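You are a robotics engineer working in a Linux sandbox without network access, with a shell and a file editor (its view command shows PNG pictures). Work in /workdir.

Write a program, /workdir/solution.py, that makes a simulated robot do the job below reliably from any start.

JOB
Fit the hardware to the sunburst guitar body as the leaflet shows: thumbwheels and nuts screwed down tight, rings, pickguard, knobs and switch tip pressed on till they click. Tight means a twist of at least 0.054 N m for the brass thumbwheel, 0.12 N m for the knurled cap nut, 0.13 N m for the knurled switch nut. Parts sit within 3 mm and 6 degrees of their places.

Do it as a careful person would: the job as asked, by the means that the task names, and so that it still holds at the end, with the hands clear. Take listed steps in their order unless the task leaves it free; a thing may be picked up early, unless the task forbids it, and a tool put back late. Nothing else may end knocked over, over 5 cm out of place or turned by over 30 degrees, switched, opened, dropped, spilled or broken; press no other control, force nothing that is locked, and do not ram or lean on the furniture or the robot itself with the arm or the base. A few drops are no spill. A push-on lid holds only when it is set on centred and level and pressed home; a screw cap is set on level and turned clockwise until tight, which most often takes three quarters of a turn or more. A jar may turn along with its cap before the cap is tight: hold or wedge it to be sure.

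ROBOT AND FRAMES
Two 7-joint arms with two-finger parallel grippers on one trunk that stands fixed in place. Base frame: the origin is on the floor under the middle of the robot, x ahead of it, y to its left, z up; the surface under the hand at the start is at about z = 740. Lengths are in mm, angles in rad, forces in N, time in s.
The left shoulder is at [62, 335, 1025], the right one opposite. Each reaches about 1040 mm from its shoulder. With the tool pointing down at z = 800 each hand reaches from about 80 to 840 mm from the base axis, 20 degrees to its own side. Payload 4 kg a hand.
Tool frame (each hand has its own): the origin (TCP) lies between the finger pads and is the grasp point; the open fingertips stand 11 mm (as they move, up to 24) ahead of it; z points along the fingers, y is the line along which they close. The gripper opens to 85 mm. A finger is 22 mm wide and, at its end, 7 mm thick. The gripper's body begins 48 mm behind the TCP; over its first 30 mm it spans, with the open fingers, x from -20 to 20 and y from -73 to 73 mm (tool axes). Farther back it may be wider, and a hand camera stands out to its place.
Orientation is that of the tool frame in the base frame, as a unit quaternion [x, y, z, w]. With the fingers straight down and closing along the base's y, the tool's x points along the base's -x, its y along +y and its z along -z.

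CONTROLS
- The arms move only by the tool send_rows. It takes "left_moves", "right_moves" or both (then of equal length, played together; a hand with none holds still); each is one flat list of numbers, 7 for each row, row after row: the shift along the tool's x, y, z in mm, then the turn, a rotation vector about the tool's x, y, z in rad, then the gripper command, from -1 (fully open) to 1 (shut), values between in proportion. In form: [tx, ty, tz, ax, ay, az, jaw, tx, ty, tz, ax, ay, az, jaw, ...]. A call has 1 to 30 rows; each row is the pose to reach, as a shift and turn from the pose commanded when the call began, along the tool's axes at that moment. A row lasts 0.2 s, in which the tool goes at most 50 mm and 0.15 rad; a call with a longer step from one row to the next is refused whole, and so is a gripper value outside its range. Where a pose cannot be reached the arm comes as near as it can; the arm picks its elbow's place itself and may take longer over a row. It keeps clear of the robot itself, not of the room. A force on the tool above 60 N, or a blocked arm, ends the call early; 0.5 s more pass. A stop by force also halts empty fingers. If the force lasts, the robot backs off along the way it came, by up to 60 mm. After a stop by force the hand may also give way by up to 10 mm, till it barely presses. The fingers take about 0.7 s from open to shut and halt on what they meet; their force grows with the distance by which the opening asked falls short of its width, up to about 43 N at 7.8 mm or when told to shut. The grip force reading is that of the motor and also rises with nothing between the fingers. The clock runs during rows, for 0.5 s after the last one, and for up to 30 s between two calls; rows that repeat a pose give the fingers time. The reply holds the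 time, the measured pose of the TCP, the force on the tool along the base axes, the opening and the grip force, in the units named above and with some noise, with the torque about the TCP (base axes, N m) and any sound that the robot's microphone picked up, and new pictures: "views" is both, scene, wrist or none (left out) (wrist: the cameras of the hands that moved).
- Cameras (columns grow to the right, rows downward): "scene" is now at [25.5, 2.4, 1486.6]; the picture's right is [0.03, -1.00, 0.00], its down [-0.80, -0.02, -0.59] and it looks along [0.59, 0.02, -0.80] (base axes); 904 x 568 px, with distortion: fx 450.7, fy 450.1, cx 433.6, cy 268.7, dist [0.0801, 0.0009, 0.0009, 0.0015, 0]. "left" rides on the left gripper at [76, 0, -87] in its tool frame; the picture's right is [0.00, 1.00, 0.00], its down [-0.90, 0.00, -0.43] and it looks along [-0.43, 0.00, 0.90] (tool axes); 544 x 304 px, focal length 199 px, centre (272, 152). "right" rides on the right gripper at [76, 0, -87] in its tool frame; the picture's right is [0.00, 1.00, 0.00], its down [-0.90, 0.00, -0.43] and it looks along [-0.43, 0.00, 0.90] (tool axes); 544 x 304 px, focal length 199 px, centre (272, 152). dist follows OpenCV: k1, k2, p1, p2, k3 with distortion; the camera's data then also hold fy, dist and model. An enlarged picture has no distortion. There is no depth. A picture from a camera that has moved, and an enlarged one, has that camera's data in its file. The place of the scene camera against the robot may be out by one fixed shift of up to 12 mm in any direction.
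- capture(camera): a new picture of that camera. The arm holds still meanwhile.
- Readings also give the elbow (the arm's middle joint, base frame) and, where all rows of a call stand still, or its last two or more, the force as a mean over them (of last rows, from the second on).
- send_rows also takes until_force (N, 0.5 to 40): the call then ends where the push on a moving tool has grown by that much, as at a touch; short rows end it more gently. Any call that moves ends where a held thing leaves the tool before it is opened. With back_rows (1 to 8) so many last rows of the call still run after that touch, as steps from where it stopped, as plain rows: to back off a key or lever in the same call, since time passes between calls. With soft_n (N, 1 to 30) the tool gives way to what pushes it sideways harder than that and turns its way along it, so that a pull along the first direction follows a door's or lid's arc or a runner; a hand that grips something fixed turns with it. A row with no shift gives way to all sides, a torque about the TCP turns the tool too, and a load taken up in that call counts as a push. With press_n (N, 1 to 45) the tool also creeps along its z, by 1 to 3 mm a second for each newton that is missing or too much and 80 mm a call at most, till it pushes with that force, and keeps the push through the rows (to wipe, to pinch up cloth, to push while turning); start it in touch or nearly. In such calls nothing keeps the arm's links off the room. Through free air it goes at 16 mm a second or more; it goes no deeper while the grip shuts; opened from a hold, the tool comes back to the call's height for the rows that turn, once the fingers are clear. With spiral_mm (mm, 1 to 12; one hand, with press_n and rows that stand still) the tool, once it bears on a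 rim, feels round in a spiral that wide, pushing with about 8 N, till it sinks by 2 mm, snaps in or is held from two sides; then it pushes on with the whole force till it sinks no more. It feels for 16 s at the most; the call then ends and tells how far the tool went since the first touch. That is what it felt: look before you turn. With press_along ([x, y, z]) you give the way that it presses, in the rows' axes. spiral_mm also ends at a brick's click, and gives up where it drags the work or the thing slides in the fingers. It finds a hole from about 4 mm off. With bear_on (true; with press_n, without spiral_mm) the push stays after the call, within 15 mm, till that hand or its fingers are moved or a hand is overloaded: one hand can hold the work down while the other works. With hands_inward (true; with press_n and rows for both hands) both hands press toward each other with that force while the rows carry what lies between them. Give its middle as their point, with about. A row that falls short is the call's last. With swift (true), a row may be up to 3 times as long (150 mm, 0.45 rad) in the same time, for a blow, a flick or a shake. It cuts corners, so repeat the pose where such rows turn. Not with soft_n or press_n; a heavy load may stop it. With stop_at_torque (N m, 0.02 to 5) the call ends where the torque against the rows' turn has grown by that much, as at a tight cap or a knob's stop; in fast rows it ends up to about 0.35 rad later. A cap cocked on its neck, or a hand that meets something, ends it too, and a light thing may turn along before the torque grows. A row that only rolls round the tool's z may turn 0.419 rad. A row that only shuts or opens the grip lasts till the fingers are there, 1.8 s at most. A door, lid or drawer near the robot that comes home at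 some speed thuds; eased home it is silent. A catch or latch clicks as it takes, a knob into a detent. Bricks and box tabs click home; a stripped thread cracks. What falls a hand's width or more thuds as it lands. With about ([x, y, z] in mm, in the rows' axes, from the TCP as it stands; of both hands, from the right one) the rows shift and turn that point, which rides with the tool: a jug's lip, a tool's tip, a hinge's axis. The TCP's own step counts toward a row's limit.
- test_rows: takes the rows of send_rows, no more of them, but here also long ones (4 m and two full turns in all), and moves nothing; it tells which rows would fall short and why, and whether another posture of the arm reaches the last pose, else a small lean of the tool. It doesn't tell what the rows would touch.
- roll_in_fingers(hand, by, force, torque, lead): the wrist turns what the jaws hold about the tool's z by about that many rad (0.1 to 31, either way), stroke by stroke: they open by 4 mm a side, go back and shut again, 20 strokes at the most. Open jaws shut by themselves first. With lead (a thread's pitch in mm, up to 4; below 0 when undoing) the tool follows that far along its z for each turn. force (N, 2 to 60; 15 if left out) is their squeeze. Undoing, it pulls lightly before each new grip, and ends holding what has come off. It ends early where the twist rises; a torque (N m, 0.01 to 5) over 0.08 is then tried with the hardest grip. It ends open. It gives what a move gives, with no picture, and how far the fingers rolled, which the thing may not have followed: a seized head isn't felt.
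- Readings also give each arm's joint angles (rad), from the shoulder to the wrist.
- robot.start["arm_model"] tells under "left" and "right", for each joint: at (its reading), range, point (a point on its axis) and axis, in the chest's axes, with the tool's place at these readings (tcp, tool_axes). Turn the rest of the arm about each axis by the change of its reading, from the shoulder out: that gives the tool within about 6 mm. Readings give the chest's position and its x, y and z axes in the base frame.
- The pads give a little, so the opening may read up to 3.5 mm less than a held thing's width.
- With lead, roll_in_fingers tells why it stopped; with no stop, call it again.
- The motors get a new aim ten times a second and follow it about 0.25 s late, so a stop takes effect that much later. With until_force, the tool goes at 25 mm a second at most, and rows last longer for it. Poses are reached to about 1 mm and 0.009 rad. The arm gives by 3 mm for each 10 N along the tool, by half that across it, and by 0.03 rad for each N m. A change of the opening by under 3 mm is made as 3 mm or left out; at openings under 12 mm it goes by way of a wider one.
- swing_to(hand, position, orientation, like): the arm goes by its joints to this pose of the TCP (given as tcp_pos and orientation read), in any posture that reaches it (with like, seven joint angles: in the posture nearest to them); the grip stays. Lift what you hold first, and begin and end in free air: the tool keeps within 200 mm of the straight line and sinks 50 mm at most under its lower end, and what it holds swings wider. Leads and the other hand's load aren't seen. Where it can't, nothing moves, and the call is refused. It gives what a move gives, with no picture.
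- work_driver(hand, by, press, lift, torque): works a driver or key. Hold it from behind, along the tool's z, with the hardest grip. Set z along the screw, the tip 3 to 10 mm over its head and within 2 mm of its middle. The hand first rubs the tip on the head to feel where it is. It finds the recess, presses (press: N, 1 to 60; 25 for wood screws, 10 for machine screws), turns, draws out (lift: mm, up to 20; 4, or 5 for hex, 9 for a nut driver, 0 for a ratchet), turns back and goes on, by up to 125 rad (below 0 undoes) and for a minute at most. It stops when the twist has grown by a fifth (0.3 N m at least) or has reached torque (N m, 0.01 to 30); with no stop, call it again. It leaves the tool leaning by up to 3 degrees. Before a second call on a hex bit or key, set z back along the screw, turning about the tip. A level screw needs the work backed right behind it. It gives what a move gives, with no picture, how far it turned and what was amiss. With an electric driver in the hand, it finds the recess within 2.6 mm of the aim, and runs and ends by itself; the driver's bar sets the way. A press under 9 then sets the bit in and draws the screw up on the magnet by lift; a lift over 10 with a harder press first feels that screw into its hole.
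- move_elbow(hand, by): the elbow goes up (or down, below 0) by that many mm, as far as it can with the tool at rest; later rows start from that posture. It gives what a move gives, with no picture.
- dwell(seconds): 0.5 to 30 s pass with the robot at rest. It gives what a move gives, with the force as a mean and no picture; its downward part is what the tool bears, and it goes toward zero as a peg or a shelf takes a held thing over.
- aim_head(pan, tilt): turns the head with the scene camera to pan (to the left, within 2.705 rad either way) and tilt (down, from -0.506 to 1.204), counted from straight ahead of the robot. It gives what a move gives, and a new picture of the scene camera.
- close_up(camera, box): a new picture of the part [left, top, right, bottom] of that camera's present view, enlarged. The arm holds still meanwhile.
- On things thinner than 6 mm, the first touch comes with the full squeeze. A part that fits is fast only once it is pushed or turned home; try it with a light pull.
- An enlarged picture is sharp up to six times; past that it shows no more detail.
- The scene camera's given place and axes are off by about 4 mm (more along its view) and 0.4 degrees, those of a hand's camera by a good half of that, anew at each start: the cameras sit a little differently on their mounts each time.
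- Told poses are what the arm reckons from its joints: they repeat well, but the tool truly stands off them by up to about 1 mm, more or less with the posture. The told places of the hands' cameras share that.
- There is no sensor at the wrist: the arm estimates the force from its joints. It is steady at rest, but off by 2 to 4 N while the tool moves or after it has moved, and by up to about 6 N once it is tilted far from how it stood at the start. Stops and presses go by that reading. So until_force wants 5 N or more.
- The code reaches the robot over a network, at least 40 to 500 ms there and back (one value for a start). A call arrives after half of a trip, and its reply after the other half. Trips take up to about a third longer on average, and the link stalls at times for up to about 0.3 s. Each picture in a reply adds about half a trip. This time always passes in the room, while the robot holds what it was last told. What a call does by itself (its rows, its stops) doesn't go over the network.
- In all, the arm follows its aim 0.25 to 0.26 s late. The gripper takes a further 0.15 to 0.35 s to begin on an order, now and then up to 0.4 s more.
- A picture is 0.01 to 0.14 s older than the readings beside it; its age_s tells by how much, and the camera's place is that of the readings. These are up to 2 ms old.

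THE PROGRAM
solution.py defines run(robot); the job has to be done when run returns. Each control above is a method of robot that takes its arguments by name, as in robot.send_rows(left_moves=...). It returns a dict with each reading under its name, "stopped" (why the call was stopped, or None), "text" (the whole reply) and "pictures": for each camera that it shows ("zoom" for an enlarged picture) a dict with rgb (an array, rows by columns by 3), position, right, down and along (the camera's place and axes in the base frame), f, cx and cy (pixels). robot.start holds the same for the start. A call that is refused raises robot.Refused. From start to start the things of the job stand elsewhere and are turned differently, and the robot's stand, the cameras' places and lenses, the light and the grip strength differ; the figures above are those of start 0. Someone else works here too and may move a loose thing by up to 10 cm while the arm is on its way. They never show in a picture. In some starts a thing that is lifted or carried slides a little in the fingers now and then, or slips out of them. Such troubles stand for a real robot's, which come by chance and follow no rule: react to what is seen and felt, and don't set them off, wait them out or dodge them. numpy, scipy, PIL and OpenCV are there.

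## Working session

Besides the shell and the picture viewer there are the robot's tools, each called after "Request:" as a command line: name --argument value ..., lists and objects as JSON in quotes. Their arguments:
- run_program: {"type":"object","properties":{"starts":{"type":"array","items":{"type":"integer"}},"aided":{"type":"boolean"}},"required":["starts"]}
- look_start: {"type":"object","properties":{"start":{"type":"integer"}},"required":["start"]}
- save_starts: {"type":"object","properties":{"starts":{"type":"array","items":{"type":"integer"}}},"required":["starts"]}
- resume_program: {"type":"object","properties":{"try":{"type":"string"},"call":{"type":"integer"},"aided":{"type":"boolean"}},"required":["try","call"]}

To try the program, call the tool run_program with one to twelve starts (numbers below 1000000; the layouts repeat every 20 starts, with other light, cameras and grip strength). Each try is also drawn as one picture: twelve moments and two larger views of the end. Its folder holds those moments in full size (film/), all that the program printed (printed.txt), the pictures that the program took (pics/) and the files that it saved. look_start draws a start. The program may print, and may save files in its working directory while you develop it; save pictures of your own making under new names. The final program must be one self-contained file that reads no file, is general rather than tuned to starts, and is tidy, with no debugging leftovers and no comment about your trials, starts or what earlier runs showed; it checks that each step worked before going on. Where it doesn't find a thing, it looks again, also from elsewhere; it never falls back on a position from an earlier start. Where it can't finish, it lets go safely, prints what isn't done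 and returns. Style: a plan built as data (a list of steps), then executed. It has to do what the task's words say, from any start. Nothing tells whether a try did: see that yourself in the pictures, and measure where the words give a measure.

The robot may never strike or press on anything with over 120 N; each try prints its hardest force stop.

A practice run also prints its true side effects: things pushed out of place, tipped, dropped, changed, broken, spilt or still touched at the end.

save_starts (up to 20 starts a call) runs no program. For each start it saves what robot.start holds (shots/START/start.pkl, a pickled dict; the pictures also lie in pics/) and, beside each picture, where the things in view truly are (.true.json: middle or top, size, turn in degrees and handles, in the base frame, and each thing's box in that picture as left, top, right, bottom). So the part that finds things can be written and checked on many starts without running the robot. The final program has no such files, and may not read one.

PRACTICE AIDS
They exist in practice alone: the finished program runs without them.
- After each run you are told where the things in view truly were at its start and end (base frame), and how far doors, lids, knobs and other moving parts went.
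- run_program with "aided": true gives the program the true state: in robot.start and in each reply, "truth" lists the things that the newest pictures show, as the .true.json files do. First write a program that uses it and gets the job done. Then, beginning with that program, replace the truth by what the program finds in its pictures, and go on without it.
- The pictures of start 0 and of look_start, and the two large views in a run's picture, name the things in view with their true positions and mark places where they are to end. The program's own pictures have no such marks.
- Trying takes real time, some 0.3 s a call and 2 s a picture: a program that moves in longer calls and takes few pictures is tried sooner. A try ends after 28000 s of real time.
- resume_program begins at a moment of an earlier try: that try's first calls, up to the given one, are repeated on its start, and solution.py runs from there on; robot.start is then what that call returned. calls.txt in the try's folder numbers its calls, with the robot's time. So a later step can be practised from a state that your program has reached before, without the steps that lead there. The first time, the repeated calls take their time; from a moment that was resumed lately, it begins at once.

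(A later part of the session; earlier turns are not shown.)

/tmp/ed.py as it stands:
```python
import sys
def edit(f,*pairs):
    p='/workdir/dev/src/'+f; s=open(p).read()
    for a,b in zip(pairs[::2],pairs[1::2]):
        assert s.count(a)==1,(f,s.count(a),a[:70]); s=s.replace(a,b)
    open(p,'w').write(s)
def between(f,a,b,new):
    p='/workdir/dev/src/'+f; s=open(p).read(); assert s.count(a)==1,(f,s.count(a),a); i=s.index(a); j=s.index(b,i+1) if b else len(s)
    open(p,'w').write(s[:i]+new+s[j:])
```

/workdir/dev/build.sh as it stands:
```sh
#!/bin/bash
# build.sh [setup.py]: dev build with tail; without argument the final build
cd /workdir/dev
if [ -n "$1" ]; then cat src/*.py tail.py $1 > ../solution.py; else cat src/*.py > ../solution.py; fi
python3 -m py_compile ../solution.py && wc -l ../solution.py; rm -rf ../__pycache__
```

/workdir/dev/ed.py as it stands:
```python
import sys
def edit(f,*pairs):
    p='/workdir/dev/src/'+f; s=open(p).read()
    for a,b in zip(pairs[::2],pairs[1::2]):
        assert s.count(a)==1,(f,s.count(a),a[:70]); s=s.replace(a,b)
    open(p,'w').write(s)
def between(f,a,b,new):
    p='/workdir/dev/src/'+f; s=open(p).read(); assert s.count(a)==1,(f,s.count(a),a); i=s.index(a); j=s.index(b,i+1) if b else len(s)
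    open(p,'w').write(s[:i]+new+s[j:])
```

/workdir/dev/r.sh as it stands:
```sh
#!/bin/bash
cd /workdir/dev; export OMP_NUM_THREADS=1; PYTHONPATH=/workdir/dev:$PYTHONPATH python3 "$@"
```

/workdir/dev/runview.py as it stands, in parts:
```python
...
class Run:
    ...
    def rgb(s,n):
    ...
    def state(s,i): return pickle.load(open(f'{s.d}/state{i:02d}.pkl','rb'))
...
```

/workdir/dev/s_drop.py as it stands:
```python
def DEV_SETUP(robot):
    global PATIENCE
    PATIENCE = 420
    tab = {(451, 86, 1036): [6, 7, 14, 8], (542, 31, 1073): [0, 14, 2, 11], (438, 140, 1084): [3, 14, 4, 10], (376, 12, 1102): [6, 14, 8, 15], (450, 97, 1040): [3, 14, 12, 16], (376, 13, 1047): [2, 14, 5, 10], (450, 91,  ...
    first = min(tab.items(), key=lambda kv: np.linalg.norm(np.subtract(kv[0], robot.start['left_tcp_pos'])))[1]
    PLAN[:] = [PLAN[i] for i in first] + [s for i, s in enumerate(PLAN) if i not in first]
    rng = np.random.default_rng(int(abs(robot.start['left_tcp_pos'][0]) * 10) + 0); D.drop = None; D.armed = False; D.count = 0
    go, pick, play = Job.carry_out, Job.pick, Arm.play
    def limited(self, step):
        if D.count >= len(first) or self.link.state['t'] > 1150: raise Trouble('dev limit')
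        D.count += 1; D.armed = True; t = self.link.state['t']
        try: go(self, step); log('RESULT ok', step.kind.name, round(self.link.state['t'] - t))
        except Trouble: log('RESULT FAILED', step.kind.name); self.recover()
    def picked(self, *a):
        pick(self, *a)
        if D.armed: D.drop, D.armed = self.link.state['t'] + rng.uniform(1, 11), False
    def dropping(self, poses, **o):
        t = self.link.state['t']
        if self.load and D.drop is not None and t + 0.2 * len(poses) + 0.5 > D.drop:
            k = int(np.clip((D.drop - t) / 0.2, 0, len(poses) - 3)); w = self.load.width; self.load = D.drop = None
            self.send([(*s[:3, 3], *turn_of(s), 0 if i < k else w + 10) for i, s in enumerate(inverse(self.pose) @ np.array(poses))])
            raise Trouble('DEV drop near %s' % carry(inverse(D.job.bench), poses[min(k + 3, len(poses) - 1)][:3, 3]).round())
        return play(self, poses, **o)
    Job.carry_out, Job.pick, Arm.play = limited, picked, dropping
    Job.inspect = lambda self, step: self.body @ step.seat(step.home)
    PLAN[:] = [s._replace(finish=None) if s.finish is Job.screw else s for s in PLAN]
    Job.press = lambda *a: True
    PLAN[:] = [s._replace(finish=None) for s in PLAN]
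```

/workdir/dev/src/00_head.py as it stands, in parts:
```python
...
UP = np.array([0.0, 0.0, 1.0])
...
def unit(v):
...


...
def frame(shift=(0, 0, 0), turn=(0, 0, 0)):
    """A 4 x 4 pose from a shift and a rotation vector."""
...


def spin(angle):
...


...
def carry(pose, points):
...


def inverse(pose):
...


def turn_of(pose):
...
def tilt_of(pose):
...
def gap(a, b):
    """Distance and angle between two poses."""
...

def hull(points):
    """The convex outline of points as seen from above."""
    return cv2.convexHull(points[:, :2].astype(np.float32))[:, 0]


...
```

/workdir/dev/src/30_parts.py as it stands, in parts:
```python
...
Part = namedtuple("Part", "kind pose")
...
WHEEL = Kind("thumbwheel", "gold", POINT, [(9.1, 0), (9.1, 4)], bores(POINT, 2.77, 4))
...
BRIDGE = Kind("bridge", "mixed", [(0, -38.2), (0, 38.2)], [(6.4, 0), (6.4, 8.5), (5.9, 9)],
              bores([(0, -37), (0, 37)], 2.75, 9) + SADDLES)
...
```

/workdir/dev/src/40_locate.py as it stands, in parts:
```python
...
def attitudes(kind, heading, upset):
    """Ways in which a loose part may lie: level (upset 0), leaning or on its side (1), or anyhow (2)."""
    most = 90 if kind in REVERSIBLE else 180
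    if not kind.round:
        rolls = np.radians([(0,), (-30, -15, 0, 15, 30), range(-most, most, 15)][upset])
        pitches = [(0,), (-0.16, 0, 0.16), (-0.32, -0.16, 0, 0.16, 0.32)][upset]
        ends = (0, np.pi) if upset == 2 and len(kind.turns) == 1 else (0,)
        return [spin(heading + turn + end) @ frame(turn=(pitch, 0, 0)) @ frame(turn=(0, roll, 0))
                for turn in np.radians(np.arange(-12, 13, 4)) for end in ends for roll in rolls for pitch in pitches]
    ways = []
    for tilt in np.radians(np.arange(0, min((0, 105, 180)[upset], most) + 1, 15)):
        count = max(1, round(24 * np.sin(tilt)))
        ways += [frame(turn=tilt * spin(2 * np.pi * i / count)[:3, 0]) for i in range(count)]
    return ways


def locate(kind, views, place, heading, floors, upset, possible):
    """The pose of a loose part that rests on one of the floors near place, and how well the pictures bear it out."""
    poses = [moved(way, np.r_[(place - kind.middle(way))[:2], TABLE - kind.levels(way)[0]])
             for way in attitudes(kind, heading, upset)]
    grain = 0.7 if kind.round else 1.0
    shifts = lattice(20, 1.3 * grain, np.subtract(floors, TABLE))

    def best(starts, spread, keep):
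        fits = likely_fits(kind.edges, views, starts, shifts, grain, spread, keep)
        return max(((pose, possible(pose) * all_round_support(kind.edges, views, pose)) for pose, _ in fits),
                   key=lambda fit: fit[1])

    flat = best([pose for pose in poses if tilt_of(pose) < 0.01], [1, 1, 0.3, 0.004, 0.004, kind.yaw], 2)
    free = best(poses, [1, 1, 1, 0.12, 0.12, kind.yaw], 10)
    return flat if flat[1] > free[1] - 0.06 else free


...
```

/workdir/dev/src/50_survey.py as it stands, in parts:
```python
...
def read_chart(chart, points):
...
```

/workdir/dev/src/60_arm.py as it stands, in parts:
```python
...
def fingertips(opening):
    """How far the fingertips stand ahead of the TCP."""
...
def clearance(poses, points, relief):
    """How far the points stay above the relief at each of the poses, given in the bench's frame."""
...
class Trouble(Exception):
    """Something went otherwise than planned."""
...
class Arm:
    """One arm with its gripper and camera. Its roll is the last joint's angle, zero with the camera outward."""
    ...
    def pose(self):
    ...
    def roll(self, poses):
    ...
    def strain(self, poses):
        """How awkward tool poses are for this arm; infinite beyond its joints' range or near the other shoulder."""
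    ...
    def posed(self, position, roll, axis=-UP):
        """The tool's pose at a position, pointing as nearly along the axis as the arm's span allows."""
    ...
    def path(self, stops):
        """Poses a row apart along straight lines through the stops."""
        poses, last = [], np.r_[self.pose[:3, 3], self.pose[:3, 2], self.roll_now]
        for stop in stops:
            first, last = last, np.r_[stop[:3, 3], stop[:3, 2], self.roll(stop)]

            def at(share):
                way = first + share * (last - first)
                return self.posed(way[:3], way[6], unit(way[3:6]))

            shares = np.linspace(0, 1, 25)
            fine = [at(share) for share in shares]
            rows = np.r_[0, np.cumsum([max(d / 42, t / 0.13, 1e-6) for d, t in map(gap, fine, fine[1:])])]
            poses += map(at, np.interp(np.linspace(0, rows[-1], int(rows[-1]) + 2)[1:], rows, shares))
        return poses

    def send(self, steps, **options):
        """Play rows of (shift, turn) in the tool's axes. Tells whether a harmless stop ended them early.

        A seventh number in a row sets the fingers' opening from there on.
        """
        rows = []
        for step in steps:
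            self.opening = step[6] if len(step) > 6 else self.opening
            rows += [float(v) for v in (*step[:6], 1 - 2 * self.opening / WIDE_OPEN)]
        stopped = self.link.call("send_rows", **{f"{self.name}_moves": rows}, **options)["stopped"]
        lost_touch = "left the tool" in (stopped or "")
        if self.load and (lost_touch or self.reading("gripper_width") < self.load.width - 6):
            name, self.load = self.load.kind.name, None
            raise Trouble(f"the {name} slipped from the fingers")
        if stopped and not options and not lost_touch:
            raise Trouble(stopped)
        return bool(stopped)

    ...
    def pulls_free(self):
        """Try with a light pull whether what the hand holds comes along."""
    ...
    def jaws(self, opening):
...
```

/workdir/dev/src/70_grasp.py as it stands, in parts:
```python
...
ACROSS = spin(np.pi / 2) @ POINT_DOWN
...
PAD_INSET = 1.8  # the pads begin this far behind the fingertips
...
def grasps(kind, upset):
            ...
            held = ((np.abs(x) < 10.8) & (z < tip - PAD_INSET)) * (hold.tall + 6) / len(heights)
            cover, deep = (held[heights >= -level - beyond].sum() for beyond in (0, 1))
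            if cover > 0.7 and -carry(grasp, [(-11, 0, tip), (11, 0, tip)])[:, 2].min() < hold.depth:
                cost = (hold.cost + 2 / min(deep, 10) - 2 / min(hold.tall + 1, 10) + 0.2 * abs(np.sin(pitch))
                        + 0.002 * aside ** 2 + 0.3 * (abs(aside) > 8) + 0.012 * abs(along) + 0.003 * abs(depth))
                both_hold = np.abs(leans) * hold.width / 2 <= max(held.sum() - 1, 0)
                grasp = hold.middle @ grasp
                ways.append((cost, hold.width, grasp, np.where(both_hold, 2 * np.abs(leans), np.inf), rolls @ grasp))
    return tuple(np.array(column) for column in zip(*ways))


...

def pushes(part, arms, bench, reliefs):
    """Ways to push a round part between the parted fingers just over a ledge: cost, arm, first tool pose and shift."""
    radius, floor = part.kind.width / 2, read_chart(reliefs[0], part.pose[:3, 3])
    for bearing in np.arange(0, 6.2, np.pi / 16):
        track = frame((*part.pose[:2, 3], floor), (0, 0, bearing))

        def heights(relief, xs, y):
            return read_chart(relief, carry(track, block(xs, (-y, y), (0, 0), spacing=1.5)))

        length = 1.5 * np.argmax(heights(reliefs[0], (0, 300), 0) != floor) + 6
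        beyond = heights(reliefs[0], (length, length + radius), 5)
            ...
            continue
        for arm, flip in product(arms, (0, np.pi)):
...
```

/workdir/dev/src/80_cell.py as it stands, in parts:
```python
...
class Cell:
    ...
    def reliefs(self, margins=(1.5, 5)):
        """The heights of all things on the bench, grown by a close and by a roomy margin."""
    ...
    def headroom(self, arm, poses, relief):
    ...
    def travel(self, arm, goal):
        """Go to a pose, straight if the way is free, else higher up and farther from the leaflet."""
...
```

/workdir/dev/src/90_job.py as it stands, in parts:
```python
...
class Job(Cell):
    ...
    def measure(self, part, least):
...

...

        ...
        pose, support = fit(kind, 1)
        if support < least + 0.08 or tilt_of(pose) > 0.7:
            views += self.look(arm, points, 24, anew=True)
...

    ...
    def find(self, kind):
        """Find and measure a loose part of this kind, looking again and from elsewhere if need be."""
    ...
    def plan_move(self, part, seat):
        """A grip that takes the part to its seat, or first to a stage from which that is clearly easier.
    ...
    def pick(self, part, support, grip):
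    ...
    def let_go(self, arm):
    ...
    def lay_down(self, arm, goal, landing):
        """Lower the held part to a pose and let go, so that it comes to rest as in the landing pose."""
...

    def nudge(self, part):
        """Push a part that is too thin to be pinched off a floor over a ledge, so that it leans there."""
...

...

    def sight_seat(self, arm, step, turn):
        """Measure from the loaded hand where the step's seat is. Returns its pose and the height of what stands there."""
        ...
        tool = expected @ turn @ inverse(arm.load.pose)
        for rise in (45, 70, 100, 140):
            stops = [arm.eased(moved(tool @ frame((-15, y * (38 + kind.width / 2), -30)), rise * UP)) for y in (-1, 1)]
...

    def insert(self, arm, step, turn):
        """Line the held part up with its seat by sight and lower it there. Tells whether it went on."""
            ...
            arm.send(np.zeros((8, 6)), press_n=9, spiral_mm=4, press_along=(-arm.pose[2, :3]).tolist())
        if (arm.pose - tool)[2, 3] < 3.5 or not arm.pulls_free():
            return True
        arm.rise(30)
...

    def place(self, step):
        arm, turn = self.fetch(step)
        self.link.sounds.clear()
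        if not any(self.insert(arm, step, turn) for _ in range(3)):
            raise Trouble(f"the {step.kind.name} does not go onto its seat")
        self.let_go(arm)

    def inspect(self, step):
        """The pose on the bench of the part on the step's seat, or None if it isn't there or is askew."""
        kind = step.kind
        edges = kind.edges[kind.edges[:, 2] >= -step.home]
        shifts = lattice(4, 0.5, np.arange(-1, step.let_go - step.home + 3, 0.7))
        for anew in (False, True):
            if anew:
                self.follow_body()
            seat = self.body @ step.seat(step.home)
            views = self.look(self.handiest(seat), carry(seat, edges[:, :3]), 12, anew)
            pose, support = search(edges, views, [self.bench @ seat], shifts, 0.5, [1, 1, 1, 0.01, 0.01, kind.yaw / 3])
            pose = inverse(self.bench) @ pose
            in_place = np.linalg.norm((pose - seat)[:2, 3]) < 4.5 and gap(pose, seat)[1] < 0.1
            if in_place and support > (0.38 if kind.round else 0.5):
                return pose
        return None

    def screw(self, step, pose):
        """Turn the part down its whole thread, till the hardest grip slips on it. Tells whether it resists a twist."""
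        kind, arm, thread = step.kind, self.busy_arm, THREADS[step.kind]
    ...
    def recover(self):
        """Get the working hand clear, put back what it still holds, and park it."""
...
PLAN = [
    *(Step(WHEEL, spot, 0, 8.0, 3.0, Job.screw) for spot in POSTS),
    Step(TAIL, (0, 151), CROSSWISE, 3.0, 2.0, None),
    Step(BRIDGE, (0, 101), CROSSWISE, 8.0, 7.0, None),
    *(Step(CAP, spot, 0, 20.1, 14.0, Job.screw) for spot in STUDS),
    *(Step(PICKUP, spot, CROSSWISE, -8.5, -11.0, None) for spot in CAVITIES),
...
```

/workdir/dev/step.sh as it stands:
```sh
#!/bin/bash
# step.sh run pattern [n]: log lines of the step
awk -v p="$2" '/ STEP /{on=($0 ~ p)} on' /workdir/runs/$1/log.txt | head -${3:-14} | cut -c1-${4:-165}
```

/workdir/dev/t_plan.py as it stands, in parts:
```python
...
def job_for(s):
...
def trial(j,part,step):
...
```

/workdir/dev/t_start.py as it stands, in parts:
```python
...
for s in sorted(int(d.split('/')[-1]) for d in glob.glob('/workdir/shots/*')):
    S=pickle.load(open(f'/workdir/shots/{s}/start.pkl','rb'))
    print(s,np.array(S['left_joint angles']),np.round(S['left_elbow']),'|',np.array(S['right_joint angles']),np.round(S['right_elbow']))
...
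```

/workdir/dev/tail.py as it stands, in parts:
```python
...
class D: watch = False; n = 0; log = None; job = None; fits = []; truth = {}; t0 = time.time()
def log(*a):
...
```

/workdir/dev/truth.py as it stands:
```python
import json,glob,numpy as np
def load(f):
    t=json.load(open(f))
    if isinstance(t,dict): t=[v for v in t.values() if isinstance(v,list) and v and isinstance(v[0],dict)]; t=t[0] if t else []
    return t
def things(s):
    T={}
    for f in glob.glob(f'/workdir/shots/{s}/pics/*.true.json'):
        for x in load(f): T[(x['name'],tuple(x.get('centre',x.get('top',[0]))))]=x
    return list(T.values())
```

```bash
cd /workdir/dev; ./step.sh 023_start8 "switch tip" 60 170; echo; ./step.sh 023_start7 "bridge" 30 170; grep -l "no way to take hold" /workdir/runs/023*/log.txt
```

```text
[190 412s] STEP switch tip (85.8, -115) real 798
[198 424s]    locate switch tip [ 695.2 -411.9  752.6] t83 off [ 3. -2. -3.] sup 0.52 3s
[202 431s]    locate switch tip [ 695.2 -411.8  752.1] t81 off [ 3. -2. -3.] sup 0.49 13s
[202 431s]    plan direct right cost 1.96 w 12/4 tips [0.  2.  2.4] pitch 55 pick tilt 26 18s
[205 446s]    pick shift [0.14 0.01 0.34] turn [-0. -0. -0.] sup 0.56
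[211 462s]     r  [ 670.  -262.   894.2] F [-2.3, -4.4, -0.7] w 21.60 el 1257 ['heard: thud']
[211 462s] !! TROUBLE DEV drop near [ 118. -171.  151.]
[219 475s]    follow_body shift [0.59 0.16 0.12] turn [ 0.  0. -0.] sup 0.72
[222 480s]    spot_parts tip[ 152 -134] 4s
[226 489s]    locate switch tip [ 710.3 -235.8  740. ] t0 off [ 5. -3. -3.] sup 0.11 7s
[230 500s]    locate switch tip [ 693.4 -235.7  740. ] t0 off [-12.  -2.  -3.] sup 0.08 24s
[233 520s]    spot_parts tip[ -15 -165] 3s
[237 527s]    locate switch tip [ 547.2 -265.4  793.8] t61 off [ 1. -1. 46.] sup 0.22 13s
[241 537s]    locate switch tip [ 536.3 -267.3  774.1] t0 off [-2. -3. 31.] sup 0.09 30s
[244 556s]    spot_parts tip[ -54 -263] 1s
[244 556s]    spot_parts picku[ 62 502] picku[ -2 332] picku[-115  292] tailp[  58 -289] bridg[ -93 -473] washe[   6 -275] gold [ 188 -464] gold [-114 -366] thumb[ -54 -3
[248 565s]    locate switch tip [ 504.4 -371.   752.5] t72 off [ 4. -0. -1.] sup 0.23 2s
[252 572s]    locate switch tip [ 503.8 -364.8  748.1] t0 off [ 4. -2.  0.] sup 0.15 4s
[256 581s]    spot_parts tip[ 177 -456] 1s
[256 581s]    spot_parts picku[ 62 502] picku[ -2 332] picku[-115  292] tailp[  58 -289] bridg[ -93 -473] washe[   6 -275] gold [-114 -366] gold [ -55 -319] thumb[ -54 -2
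[260 591s]    locate switch tip [ 736.  -557.7  740.1] t0 off [ 5. -3.  0.] sup 0.12 1s
[264 598s]    locate switch tip [ 745.2 -563.7  746.7] t90 off [  6. -11.  -2.] sup 0.16 3s
[267 604s]    spot_parts tip[ 195 -471] 1s
[267 604s]    spot_parts picku[ 62 502] picku[ -2 332] picku[-115  292] tailp[  58 -289] bridg[ -93 -473] washe[   6 -275] gold [-114 -366] gold [ -55 -319] thumb[ -54 -2
[271 614s]    locate switch tip [ 745.9 -567.4  740. ] t0 off [-3.  3.  0.] sup 0.17 1s
[275 622s]    locate switch tip [ 745.9 -567.5  739.9] t0 off [-3.  3. -0.] sup 0.14 3s
[282 640s]    spot_parts tip[   6 -330] 3s
[282 640s]    spot_parts picku[ 62 505] picku[ -2 334] picku[-116  295] tailp[  58 -290] bridg[ -87 -473] washe[   7 -273] gold [ 188 -462] gold [-114 -365] thumb[ -53 -3
[286 650s]    locate switch tip [ 555.8 -430.1  750.6] t24 off [ 0. -1.  2.] sup 0.44 2s
[286 650s]    plan direct right cost 0.55 w 12/4 tips [ 0.  -1.8  3.3] pitch 6 pick tilt 18 3s
[289 656s]    pick shift [ 1.34  0.71 -0.37] turn [-0.  0. -0.] sup 0.37
[292 663s] !! TROUBLE the fingers did not close on the switch tip
[300 677s]    follow_body shift [0.18 0.15 0.05] turn [0. 0. 0.] sup 0.71
[304 682s]    locate switch tip [ 555.6 -430.   750.4] t26 off [-0.  0. -0.] sup 0.48 2s
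[304 682s]    plan direct right cost 0.62 w 12/4 tips [0.  0.2 8.1] pitch 6 pick tilt 21 2s
[307 688s]    pick shift [ 0.91  0.86 -0.18] turn [-0.  0. -0.] sup 0.25
[307 688s] !! TROUBLE the switch tip is no longer where it was
[315 701s]    follow_body shift [-0.25 -0.08 -0.  ] turn [ 0.  0. -0.] sup 0.75
[319 707s]    locate switch tip [ 557.1 -427.7  749.2] t18 off [ 0.  1. -1.] sup 0.45 1s
[323 714s]    locate switch tip [ 557.4 -434.   749.5] t27 off [ 0. -1. -1.] sup 0.39 3s
[326 719s]    spot_parts tip[ 290 -291] 1s
[330 728s]    locate switch tip [ 848.2 -388.3  746. ] t88 off [-4.  4. -2.] sup 0.27 1s
[334 737s]    locate switch tip [ 847.5 -391.6  745.6] t88 off [-2.  5. -3.] sup 0.25 2s
[337 743s]    spot_parts tip[ -54 -265] 1s
[337 743s]    spot_parts picku[ 62 502] picku[ -2 332] picku[-115  292] tailp[  58 -289] bridg[ -93 -473] washe[   6 -275] gold [ 188 -464] gold [-114 -366] thumb[ -54 -3
[341 753s]    locate switch tip [ 497.  -364.4  748.1] t0 off [-2.  0.  0.] sup 0.15 1s
[345 760s]    locate switch tip [ 500.4 -368.   747.9] t0 off [ 1. -4. -0.] sup 0.15 3s
[348 765s]    spot_parts tip[ 177 -456] 1s
[348 765s]    spot_parts picku[ 62 502] picku[ -2 332] picku[-115  292] tailp[  58 -289] bridg[ -93 -473] washe[   6 -275] gold [-114 -366] gold [ -55 -319] thumb[ -54 -2
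[352 775s]    locate switch tip [ 744.3 -568.5  740. ] t0 off [ 14. -13.   0.] sup 0.15 1s
[356 782s]    locate switch tip [ 744.4 -568.3  739.9] t0 off [ 14. -13.  -0.] sup 0.11 3s
[359 788s]    spot_parts tip[ 195 -471] 1s
[359 788s]    spot_parts picku[ 62 502] picku[ -2 332] picku[-115  292] tailp[  58 -289] bridg[ -93 -473] washe[   6 -275] gold [-114 -366] gold [ -55 -319] thumb[ -54 -2
[363 799s]    locate switch tip [ 744.1 -562.5  740. ] t0 off [-5.  8. -0.] sup 0.16 1s
[367 806s]    locate switch tip [ 746.2 -566.7  740. ] t0 off [-3.  4. -0.] sup 0.13 2s
[373 822s]    spot_parts tip[   6 -330] 1s
[373 822s]    spot_parts picku[ 62 505] picku[ -2 334] picku[-116  293] tailp[  58 -290] bridg[ -87 -473] washe[   7 -275] gold [-114 -366] gold [ 188 -462] thumb[ -53 -3
[377 832s]    locate switch tip [ 555.3 -432.1  749.5] t26 off [-1. -1.  1.] sup 0.43 1s
[377 832s]    plan direct right cost 0.63 w 12/4 tips [ 0.  -0.   8.1] pitch 0 pick tilt 26 1s
[380 838s]    pick shift [ 1.98  1.7  -0.21] turn [-0. -0.  0.] sup 0.30

[19 60s] STEP bridge (0, 101) real 97
[26 75s]    locate bridge [ 697.4 -383.2  748. ] t0 off [ 4. -2.  0.] sup 0.74 2s
[26 75s]    plan direct right cost 0.62 w 13/4 tips [0.  0.2 2.5] pitch 6 pick tilt 6 2s
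[29 83s]    pick shift [-0.39 -0.18 -0.04] turn [ 0.   0.  -0.1] sup 0.82
[38 103s]    sight_seat shift [-0.25  0.   -0.64] turn [-0.  0. -0.] sup 0.69
[39 103s]    refit_held d [-0.16  0.23 -0.  ] turn [ 0. -0. -0.] sup 0.77 1s
[40 107s] !! TROUBLE DEV drop near [ -2. 101. 114.]
[47 122s]    follow_body shift [ 0.34 -0.42  0.01] turn [0.  0.  0.3] sup 0.72
[50 128s]    spot_parts bridg[ -9 138] 3s
[54 140s]    locate bridge [652.7 134.7 785. ] t0 off [ 9. -4. -0.] sup 0.30 12s
[58 151s]    locate bridge [652.9 141.2 790.5] t88 off [ 9. -4. -1.] sup 0.50 65s
[58 151s]    plan RELAY [-105.7 -162.8   40. ] t50 right cost 3.94 w 13/4 tips [  0.1 -19.9   6.6] pitch 90 pick tilt 20 32s
[63 196s]    pick shift [ 2.96  0.98 -0.54] turn [-0.1 -0.2 -0.2] sup 0.71
[69 208s] !! TROUBLE send_rows was refused: row 17 steps farther than a row can; nothing moved
[72 212s]    refit_held d [ 0.14 -3.13  0.  ] turn [-0.  0.  0.] sup 0.62 1s
[73 215s]     r  [628.1 135.5 828.3] F [0.7, -1.4, -0.7] w 0.00 el 1201 ['stop 6 : the held thing left the tool; the commanded pose is']
[73 215s] !! TROUBLE the bridge slipped from the fingers
[80 231s]    follow_body shift [-0.06 -0.47 -0.35] turn [-0.  0. -0.] sup 0.72
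[83 236s]    spot_parts bridg[ -9 138] 4s
[87 247s]    locate bridge [653.3 137.6 787. ] t35 off [10. -5.  1.] sup 0.41 7s
[91 258s]    locate bridge [652.3 141.4 793.4] t99 off [ 9. -4.  1.] sup 0.50 84s
[91 258s]    plan RELAY [-107.8 -159.2   43.6] t58 right cost 3.96 w 13/4 tips [-2.4  4.4  6.6] pitch 90 pick tilt 33 33s
[96 303s]    pick shift [ 2.97  0.73 -0.27] turn [-0.2 -0.1  0.2] sup 0.65
[102 316s] !! TROUBLE send_rows was refused: row 8 steps farther than a row can; nothing moved
[105 319s]    refit_held d [-0.08  2.77  0.  ] turn [ 0.1  0.  -0.4] sup 0.61 0s
[107 326s]     r until6 [640.8 132.  816.9] F [0.8, -1.3, 0.5] w 13.60 el 1251 ['stop 12 : the force on the tool changed by as much as was as']
[114 342s]    follow_body shift [-0.28  0.28 -0.25] turn [ 0.  -0.   0.1] sup 0.75
[118 347s]    locate bridge [647.4 135.  785.7] t18 off [-5. -2. -1.] sup 0.36 13s
[122 359s]    locate bridge [647.1 142.6 791.2] t87 off [-5.  1. -1.] sup 0.51 91s
[122 359s]    plan RELAY [-107.8 -159.2   43.6] t58 right cost 3.90 w 13/4 tips [-2.4  4.4  6.6] pitch 90 pick tilt 30 59s
/workdir/runs/023_start11/log.txt
/workdir/runs/023_start14/log.txt
/workdir/runs/023_start17/log.txt
/workdir/runs/023_start2/log.txt
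/workdir/runs/023_start6/log.txt
```

```bash
cd /workdir/dev; cat > /tmp/v5.py <<'E'
from runview import *
R=Run('023_start8')
N=[int(l.split()[0]) for l in open(R.d+'/calls.txt') if 'close_up' in l]
ns=[n for n in N if 220<=n<=230]; print(ns)
ims=[R.rgb(n)[:,:,::-1] for n in ns]; print([i.shape for i in ims])
sc=ims[1]; hand=[i for i in ims[2:]][:4]
right=np.vstack([np.hstack(hand[:2]),np.hstack(hand[2:4])])
sc=cv2.resize(sc,(int(sc.shape[1]*right.shape[0]/sc.shape[0]),right.shape[0]))
cv2.imwrite('/tmp/a.png',np.hstack([sc,right]))
E
./r.sh /tmp/v5.py
```

```text
[221, 222, 224, 226, 228, 230]
[(571, 904, 3), (571, 904, 3), (304, 544, 3), (304, 544, 3), (304, 544, 3), (304, 544, 3)]
```

View /tmp/a.png

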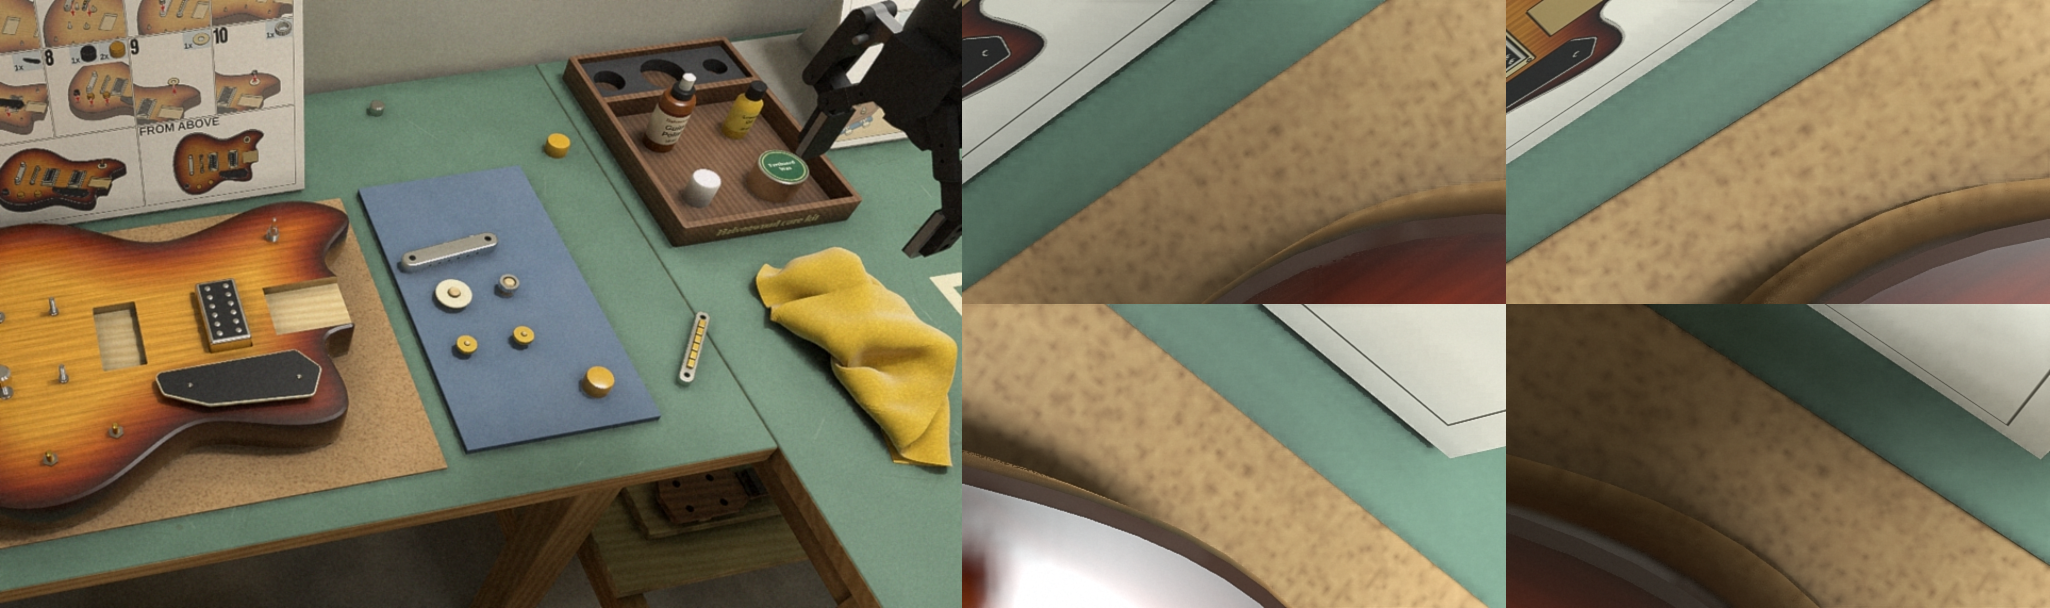

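```bash
cd /workdir/dev; cat > /tmp/v5.py <<'E'
from runview import *
R=Run('023_start8')
N=[int(l.split()[0]) for l in open(R.d+'/calls.txt') if 'close_up' in l]
ns=[n for n in N if 276<=n<=282]+[n for n in N if 213<=n<=219]; print(ns)
ims=[cv2.resize(R.rgb(n)[:,:,::-1],None,fx=1.7,fy=1.7,interpolation=cv2.INTER_CUBIC) for n in ns][:4]
cv2.imwrite('/tmp/a.png',np.vstack([np.hstack(ims[:2]),np.hstack(ims[2:4])]))
E
./r.sh /tmp/v5.py
```

```text
[279, 282, 217, 219]
```

View /tmp/a.png

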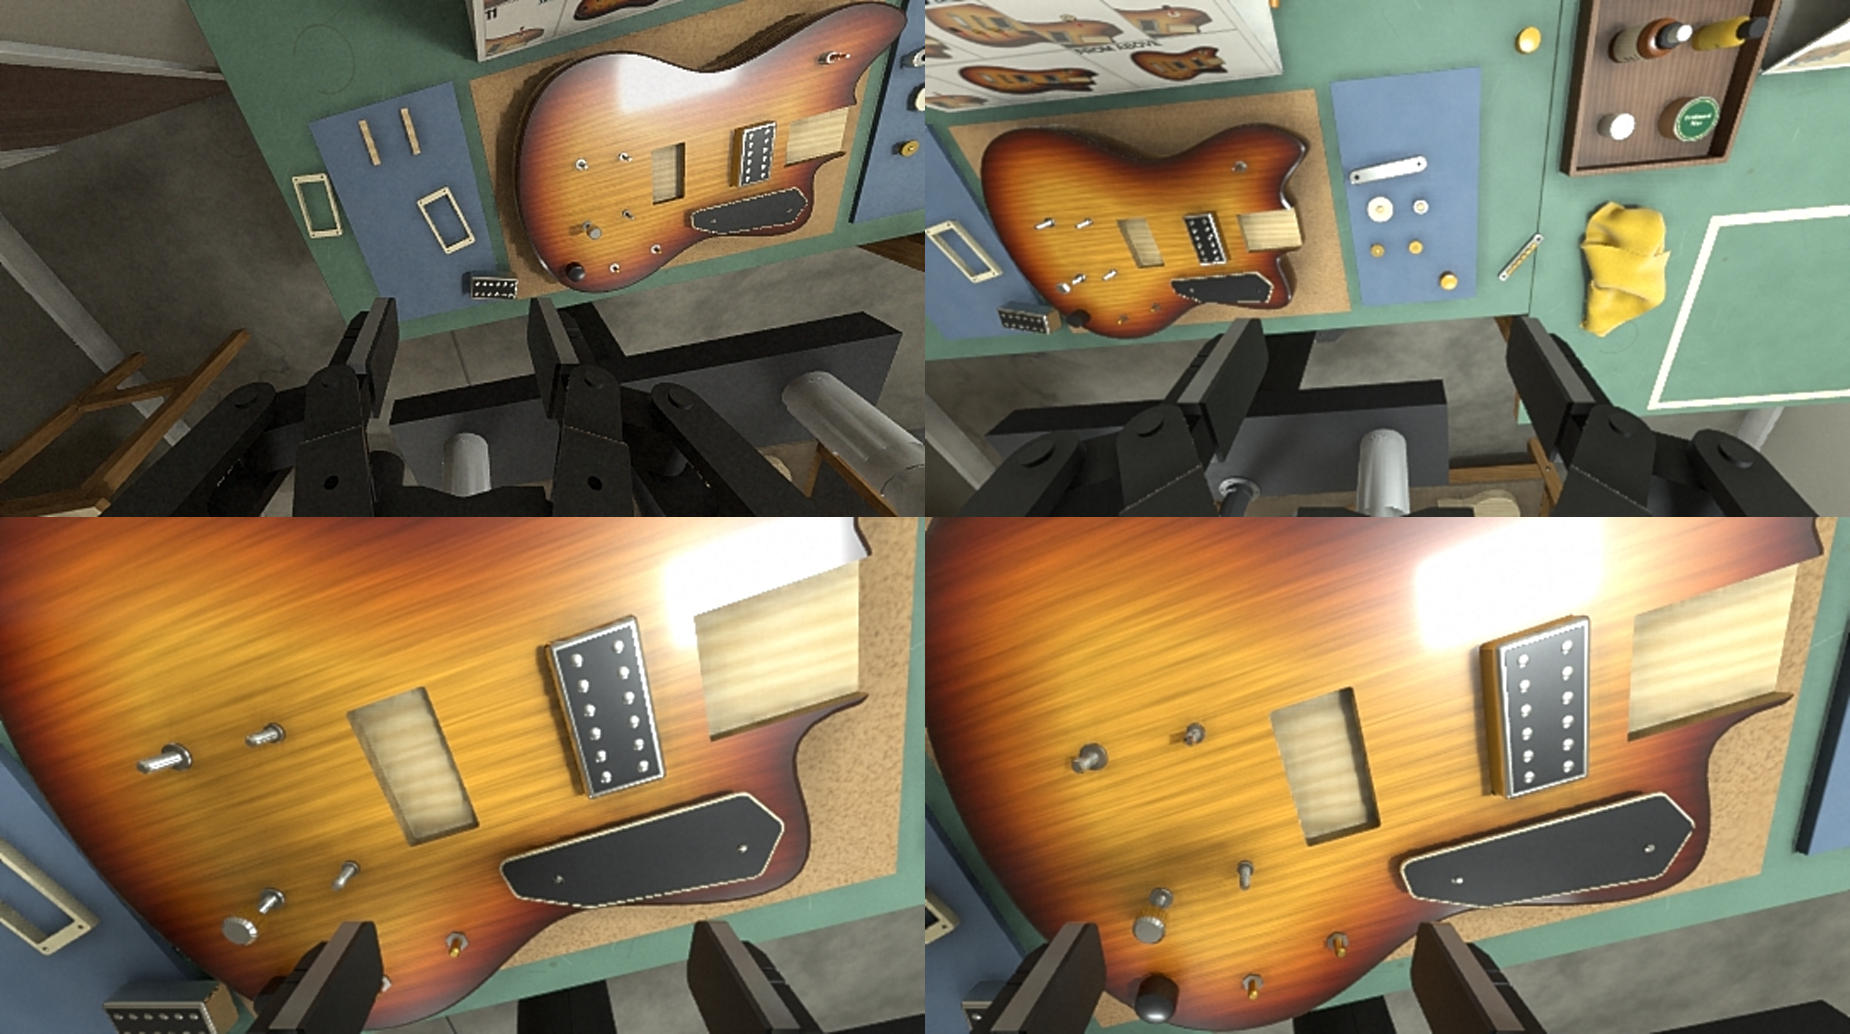

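```bash
cd /workdir/dev; python3 - <<'E'
from ed import *
edit('00_head.py','''def hull(points):''','''def toward(a, b, share):
    """The pose that share of the way from a to b."""
    step = inverse(a) @ b
    return a @ frame(share * step[:3, 3], share * turn_of(step))


def hull(points):''')
between('60_arm.py','''        poses, last = [], np.r_[self.pose[:3, 3], self.pose[:3, 2], self.roll_now]''','''    def send(''','''        poses, last = [self.pose], np.r_[self.pose[:3, 3], self.pose[:3, 2], self.roll_now]
        for stop in stops:
            first, last = last, np.r_[stop[:3, 3], stop[:3, 2], self.roll(stop)]
            fine = poses[-1:] + [self.posed(w[:3], w[6], unit(w[3:6])) for w in np.linspace(first, last, 25)[1:]]
            rows = np.r_[0, np.cumsum([max(d / 42, t / 0.13, 1e-6) for d, t in map(gap, fine, fine[1:])])]
            marks = np.interp(np.linspace(0, rows[-1], int(rows[-1]) + 2)[1:-1], rows, range(len(fine)))
            poses += [toward(fine[int(mark)], fine[int(mark) + 1], mark % 1) for mark in marks] + fine[-1:]
        return poses[1:]

''')
edit('40_locate.py','''    """Ways in which a loose part may lie: level (upset 0), leaning or on its side (1), or anyhow (2)."""''',
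'''    """Ways in which a loose part may lie: level (upset 0), leaning (1) or anyhow (2; a round part from 1 on)."""''',
'np.arange(0, min((0, 105, 180)[upset], most) + 1, 15)','np.arange(0, most * bool(upset) + 1, 15)',
'''[pose for pose in poses if tilt_of(pose) < 0.01], [1, 1, 0.3, 0.004, 0.004, kind.yaw], 2)''','''[pose for pose in poses if abs(pose[2, 2]) > 0.9999], [1, 1, 0.3, 0.004, 0.004, kind.yaw], 3)''',
'kind.yaw], 10)','kind.yaw], 16)')
between('70_grasp.py','''

def pushes(''',None,'')
edit('70_grasp.py','''    return tuple(np.array(column) for column in zip(*ways))''','''    if kind.height < PAD_INSET:  # so thin a part comes off a floor only between the pads' lowest corners
        for sign, pitch in product((-1, 1), np.radians((31, 38, 45))):
            corner = frame((11 * sign, 0, -fingertips(kind.width)))
            grasp = frame((0, 1.2 * sign, 0.5), (sign * pitch, 0, 0)) @ ACROSS @ corner
            ways.append((1.0, kind.width, grasp, [0], [grasp]))
    return tuple(np.array(column) for column in zip(*ways))''')
between('90_job.py','    def nudge(','    def sight_seat(','')
between('90_job.py','    def place(self, step):','    def inspect(','''    def place(self, step):
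        """Bring a part to the step's seat, by way of stages if need be, and let go of it there."""
        seat = self.body @ step.seat(step.let_go)
        for _ in range(4):
            part, support = self.find(step.kind)
            if not self.seat_in_use and gap(part.pose, seat)[0] < 6:
                self.seat_in_use = True
                return
            grip = None
            try:
                grip, stage = self.plan_move(part, seat)
                self.pick(part, support, grip)
            except Trouble:
                self.loose.append(part)
                self.failed_picks += [grip.pick] if grip else []
                raise
            self.link.sounds.clear()
            if stage is not None:
                self.lay_down(grip.arm, grip.goal, stage)
            elif any(self.insert(grip.arm, step, inverse(seat) @ grip.goal) for _ in range(3)):
                return self.let_go(grip.arm)
            else:
                break
        raise Trouble(f"the {step.kind.name} could not be brought onto its seat")

''')
edit('90_job.py','for rise in (45, 70, 100, 140):','for rise in (10, 25, 45, 70, 100, 140):',
'''        if (arm.pose - tool)[2, 3] < 3.5 or not arm.pulls_free():
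            return True''','''        miss = (arm.pose - tool)[:3, 3]
        if (miss[2] < 3.5 and np.linalg.norm(miss[:2]) < 6 and miss[2] > -12) or not arm.pulls_free():
            return True''',
'if support < least + 0.08 or','if support < least + 0.12 or')
E
grep -n "spiral\|press9" /workdir/runs/02[23]*/log.txt /workdir/runs/019*/log.txt | grep -o "the \(right\|left\) : \[[^]]*\]" | sed 's/.*\[//;s/\]//' | awk -F, '{printf "%.1f/%.1f ", sqrt($1*$1+$2*$2), $3}'; echo; grep -B4 "no way to take hold of the thumb" /workdir/runs/023_start2/log.txt | cut -c1-150 | head -8
```

```text
3.1/-1.5 0.9/-0.2 0.6/-0.2 1.2/-8.8 1.7/-1.2 0.7/-2.8 2.1/-19.7 0.4/-0.3 1.1/-0.4 0.4/0.1 2.2/-3.0 8.1/-4.4 3.1/-13.3 1.3/-0.4 0.3/-0.5 1.7/-0.6 0.4/-0.4 0.6/-0.7 1.3/0.0 0.4/-0.3 0.5/-5.6 7.6/-19.9 2.4/-0.4 1.4/-2.7 1.3/-6.1 18.5/-9.2 2.5/-5.1 2.8/-0.7 3.3/-0.4 2.8/-1.3 1.0/2.1 1.5/-3.9 2.6/-0.4 2.4/-3.8 1.4/-0.4 0.4/-0.5 2.5/-0.7 4.6/-0.7 1.3/-0.5 0.5/-0.3 2.5/-0.5 0.5/-0.6 1.6/-0.2 0.6/-0.4 2.9/-0.4 1.5/-0.4 1.8/-0.4 1.0/-0.5 1.6/-0.4 0.4/-0.3 2.2/-0.3 1.8/-0.5 0.5/-0.5 0.4/-0.2 1.1/-0.4 3.3/-4.7 1.0/-0.4 1.9/-1.7 2.1/-13.8 0.6/-1.2 0.6/-1.4 1.3/-0.7 1.4/-13.7 0.8/-0.1 0.5/-0.5 2.6/-14.5 2.2/-0.4 0.6/-0.5 
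[37 90s] !! TROUBLE DEV drop near [-86.  91. 149.]
[45 104s]    follow_body shift [-0.03 -0.2   0.27] turn [-0.   0.  -0.1] sup 0.74
[48 109s]    spot_parts thumb[-119  -31] 2s
[52 118s]    locate thumbwheel [434.1 -80.6 743. ] t0 off [1. 0. 0.] sup 0.53 13s
[52 118s] !! TROUBLE no way to take hold of the thumbwheel
```

```bash
cd /workdir/dev; python3 - <<'E'
from ed import *
edit('90_job.py','if (miss[2] < 3.5 and np.linalg.norm(miss[:2]) < 6 and miss[2] > -12) or not','if (-12 < miss[2] < 3.5 and np.linalg.norm(miss[:2]) < 6) or not')
E
sed -n 1,30p /workdir/runs/023_start2/log.txt | cut -c1-160 | tail -18; cat > /tmp/p1.py <<'E'
from t_plan import *
j,parts=job_for(2)
j.loose=[]
for pos in [(-119,-30.6),(-118,-30.6),(-120,-30.6),(-122,-30.6)]:
    part=Part(WHEEL,frame((*pos,3)))
    print(pos,[float(clearance(part.pose,WHEEL.shell,r)) for r in j.reliefs((0,1.5))],trial(j,part,PLAN[0]))
E
./r.sh /tmp/p1.py
```

```text
[52 118s] !! TROUBLE no way to take hold of the thumbwheel
[59 160s]    follow_body shift [-0.23 -0.11 -0.09] turn [-0.  0. -0.] sup 0.74
[63 166s]    locate thumbwheel [ 499.5 -370.1  755.3] t0 off [ 1. -2.  0.] sup 0.76 5s
[63 166s]    plan direct right cost 0.02 w 19/4 tips [ 0.  -0.  -3.5] pitch 0 pick tilt 0 1s
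[66 171s]    pick shift [ 0.24 -0.13  0.  ] turn [-0.  0. -0.] sup 0.76
[75 187s]    sight_seat shift [0.12 0.69 0.04] turn [-0. -0. -0.] sup 0.56
[76 187s]    refit_held d [ 0.13 -0.93  0.  ] turn [-0.   0.1  0. ] sup 0.58 1s
[81 197s]     r until7 [516.1  50.8 813.6] F [0.7, 0.2, -0.4] w 17.50 el 1281 ['stop 16 : the force on the tool changed by as much as was as']
[82 204s]     r press9 [513.7  48.8 812.8] F [1.1, 0.2, 0.3] w 17.50 el 1290 ['the right : [-2.2, -1.8, -0.7]', 'stop 8 : it sank and bears again, or is held fr
[84 208s] RESULT ok thumbwheel 152
[84 208s] STEP switch washer (85.8, -115) real 428
[92 218s]    locate switch washer [ 559.4 -325.4  755.2] t0 off [ 1. -1. -0.] sup 0.72 3s
[92 218s]    plan direct right cost 0.07 w 34/4 tips [ 0.  -0.  -2.8] pitch 0 pick tilt 0 4s
[95 224s]    pick shift [-0.15  0.36 -0.04] turn [-0.  0.  0.] sup 0.76
[104 239s]    sight_seat shift [ 0.55 -0.69  0.28] turn [-0.  0.  0.] sup 0.55
[105 239s]    refit_held d [ 0.15 -0.44 -0.  ] turn [ 0.  0. -0.] sup 0.57 1s
[110 250s]     r until7 [ 638.7 -165.5  809.9] F [0.4, -0.5, -0.2] w 32.90 el 1280 
[112 254s] RESULT ok switch washer 46
(-119, -30.6) [0.0, -42.0] (['FAIL'], 9)
(-118, -30.6) [0.0, -42.0] (['FAIL'], 9)
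(-120, -30.6) [0.0, 0.0] (['l c1.91 w18 p2 pitch0 tilt0 z0.2'], np.float64(1.9131230733118896))
(-122, -30.6) [0.0, 0.0] (['l c1.53 w18 p2 pitch0 tilt0 z0.2'], np.float64(1.5255881541641023))
```

```bash
cd /workdir/dev; cat > mk_drop.py <<'E'
# usage: mk_drop.py "0:0,1u,2 3:6,7" [seed] -> s_drop.py ; each start only places those steps, the first carry of each is dropped (u: tilted)
import sys,pickle
tab={}
for item in sys.argv[1].split():
    s,steps=item.split(':')
    st=pickle.load(open(f'/workdir/shots/{s}/start.pkl','rb'))
    tab[tuple(round(v) for v in st['left_tcp_pos'])]=[(int(x.rstrip('un')),x[-1]) for x in steps.split(',') if x]
open('/workdir/dev/s_drop.py','w').write('''def DEV_SETUP(robot):
    global PATIENCE
    PATIENCE = 330
    tab = %r
    first = min(tab.items(), key=lambda kv: np.linalg.norm(np.subtract(kv[0], robot.start['left_tcp_pos'])))[1]
    PLAN[:] = [PLAN[i] for i, _ in first] + [s for i, s in enumerate(PLAN) if i not in dict(first)]
    rng = np.random.default_rng(int(abs(robot.start['left_tcp_pos'][0]) * 10) + %s); D.drop = None; D.armed = False; D.count = 0
    go, pick, play, inspect = Job.carry_out, Job.pick, Arm.play, Job.inspect
    def limited(self, step):
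        if D.count >= len(first) or self.link.state['t'] > 950: raise Trouble('dev limit')
        D.mode = first[D.count][1]; D.count += 1; D.armed = D.mode != 'n'; t = self.link.state['t']
        try: go(self, step); log('RESULT ok', step.kind.name, D.mode, round(self.link.state['t'] - t))
        except Trouble: log('RESULT FAILED', step.kind.name, D.mode); self.recover()
    def picked(self, part, support, grip):
        pick(self, part, support, grip); arm = grip.arm
        if D.armed and D.mode == 'u':
            D.armed = False; relief = self.reliefs()[1]; step = self.todo[0]
            for _ in range(300):
                a = np.array([*step.spot, 0.0]); b = part.pose[:3, 3] * [1, 1, 0]; p = a + (b - a) * rng.uniform(0, 0.9) ** 2 + [*rng.uniform(-30, 30, 2), 0]
                p[2] = read_chart(self.floors, p) + rng.uniform(45, 75); p = carry(self.bench, p)
                out = unit((p - arm.shoulder) * [1, 1, 0]); goal = arm.posed(p, rng.uniform(-2, 2), unit(spin(rng.uniform(-1.5, 1.5))[:3, :3] @ out * 2.2 - UP))
                held = goal @ arm.load.pose
                if np.isfinite(arm.strain(goal)) and tilt_of(held) > 1.0 and (part.kind.round or abs(held[2, 1]) < 0.2) and self.headroom(arm, [goal], relief)[0] > 8:
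                    self.travel(arm, goal); w = arm.load.width; arm.load = None; arm.jaws(w + 14)
                    raise Trouble('DEV upset drop near %%s' %% carry(inverse(self.bench), p).round())
            D.armed = True
        if D.armed: D.drop, D.armed = self.link.state['t'] + rng.uniform(1, 11), False
    def dropping(self, poses, **o):
        t = self.link.state['t']
        if self.load and D.drop is not None and t + 0.2 * len(poses) + 0.5 > D.drop:
            k = int(np.clip((D.drop - t) / 0.2, 0, len(poses) - 3)); w = self.load.width; self.load = D.drop = None
            self.send([(*s[:3, 3], *turn_of(s), 0 if i < k else w + 10) for i, s in enumerate(inverse(self.pose) @ np.array(poses))])
            raise Trouble('DEV drop near %%s' %% carry(inverse(D.job.bench), poses[min(k + 3, len(poses) - 1)][:3, 3]).round())
        return play(self, poses, **o)
    def inspected(self, step):
        return self.body @ step.seat(step.home) if step.kind is BRIDGE or inspect(self, step) is not None else None
    Job.carry_out, Job.pick, Arm.play, Job.inspect = limited, picked, dropping, inspected
    PLAN[:] = [s._replace(finish=None) for s in PLAN]
''' % (tab, sys.argv[2] if len(sys.argv)>2 else 0))
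E
python3 mk_drop.py "14:3u,14,4u,11 4:2u,14,5u,0 7:3u,14,12u,16 12:6u,14,4,15u 16:3u,14,11u,16 6:2u,14,5u,1u 17:4u,14,3,13 11:3u,4,14,16 2:7u,14,12,5 8:2u,5u,11,16" 1; ./build.sh s_drop.py; for i in 0 1; do (./r.sh t_plan.py $((i*7)),$((i*7+3)) > /tmp/tp$i.txt 2>&1 &) ; done; sleep 100; cat /tmp/tp0.txt /tmp/tp1.txt | cut -c1-170
```

```text
1712 ../solution.py
0 done 14s
3 pickup ring [258. 323.   0.] tilt 0 ['l c1.08 w47 p4 pitch6 tilt6 z2.5']
3 done 8s
7 tailpiece [ 230. -218.    0.] tilt 0 ['r c2.43 w19 p4 pitch18 tilt19 z6.2']
7 cap nut [ 265. -297.    0.] tilt 0 ['r c1.47 w16 p4 pitch35 tilt35 z7.9']
7 done 21s
10 done 8s
```

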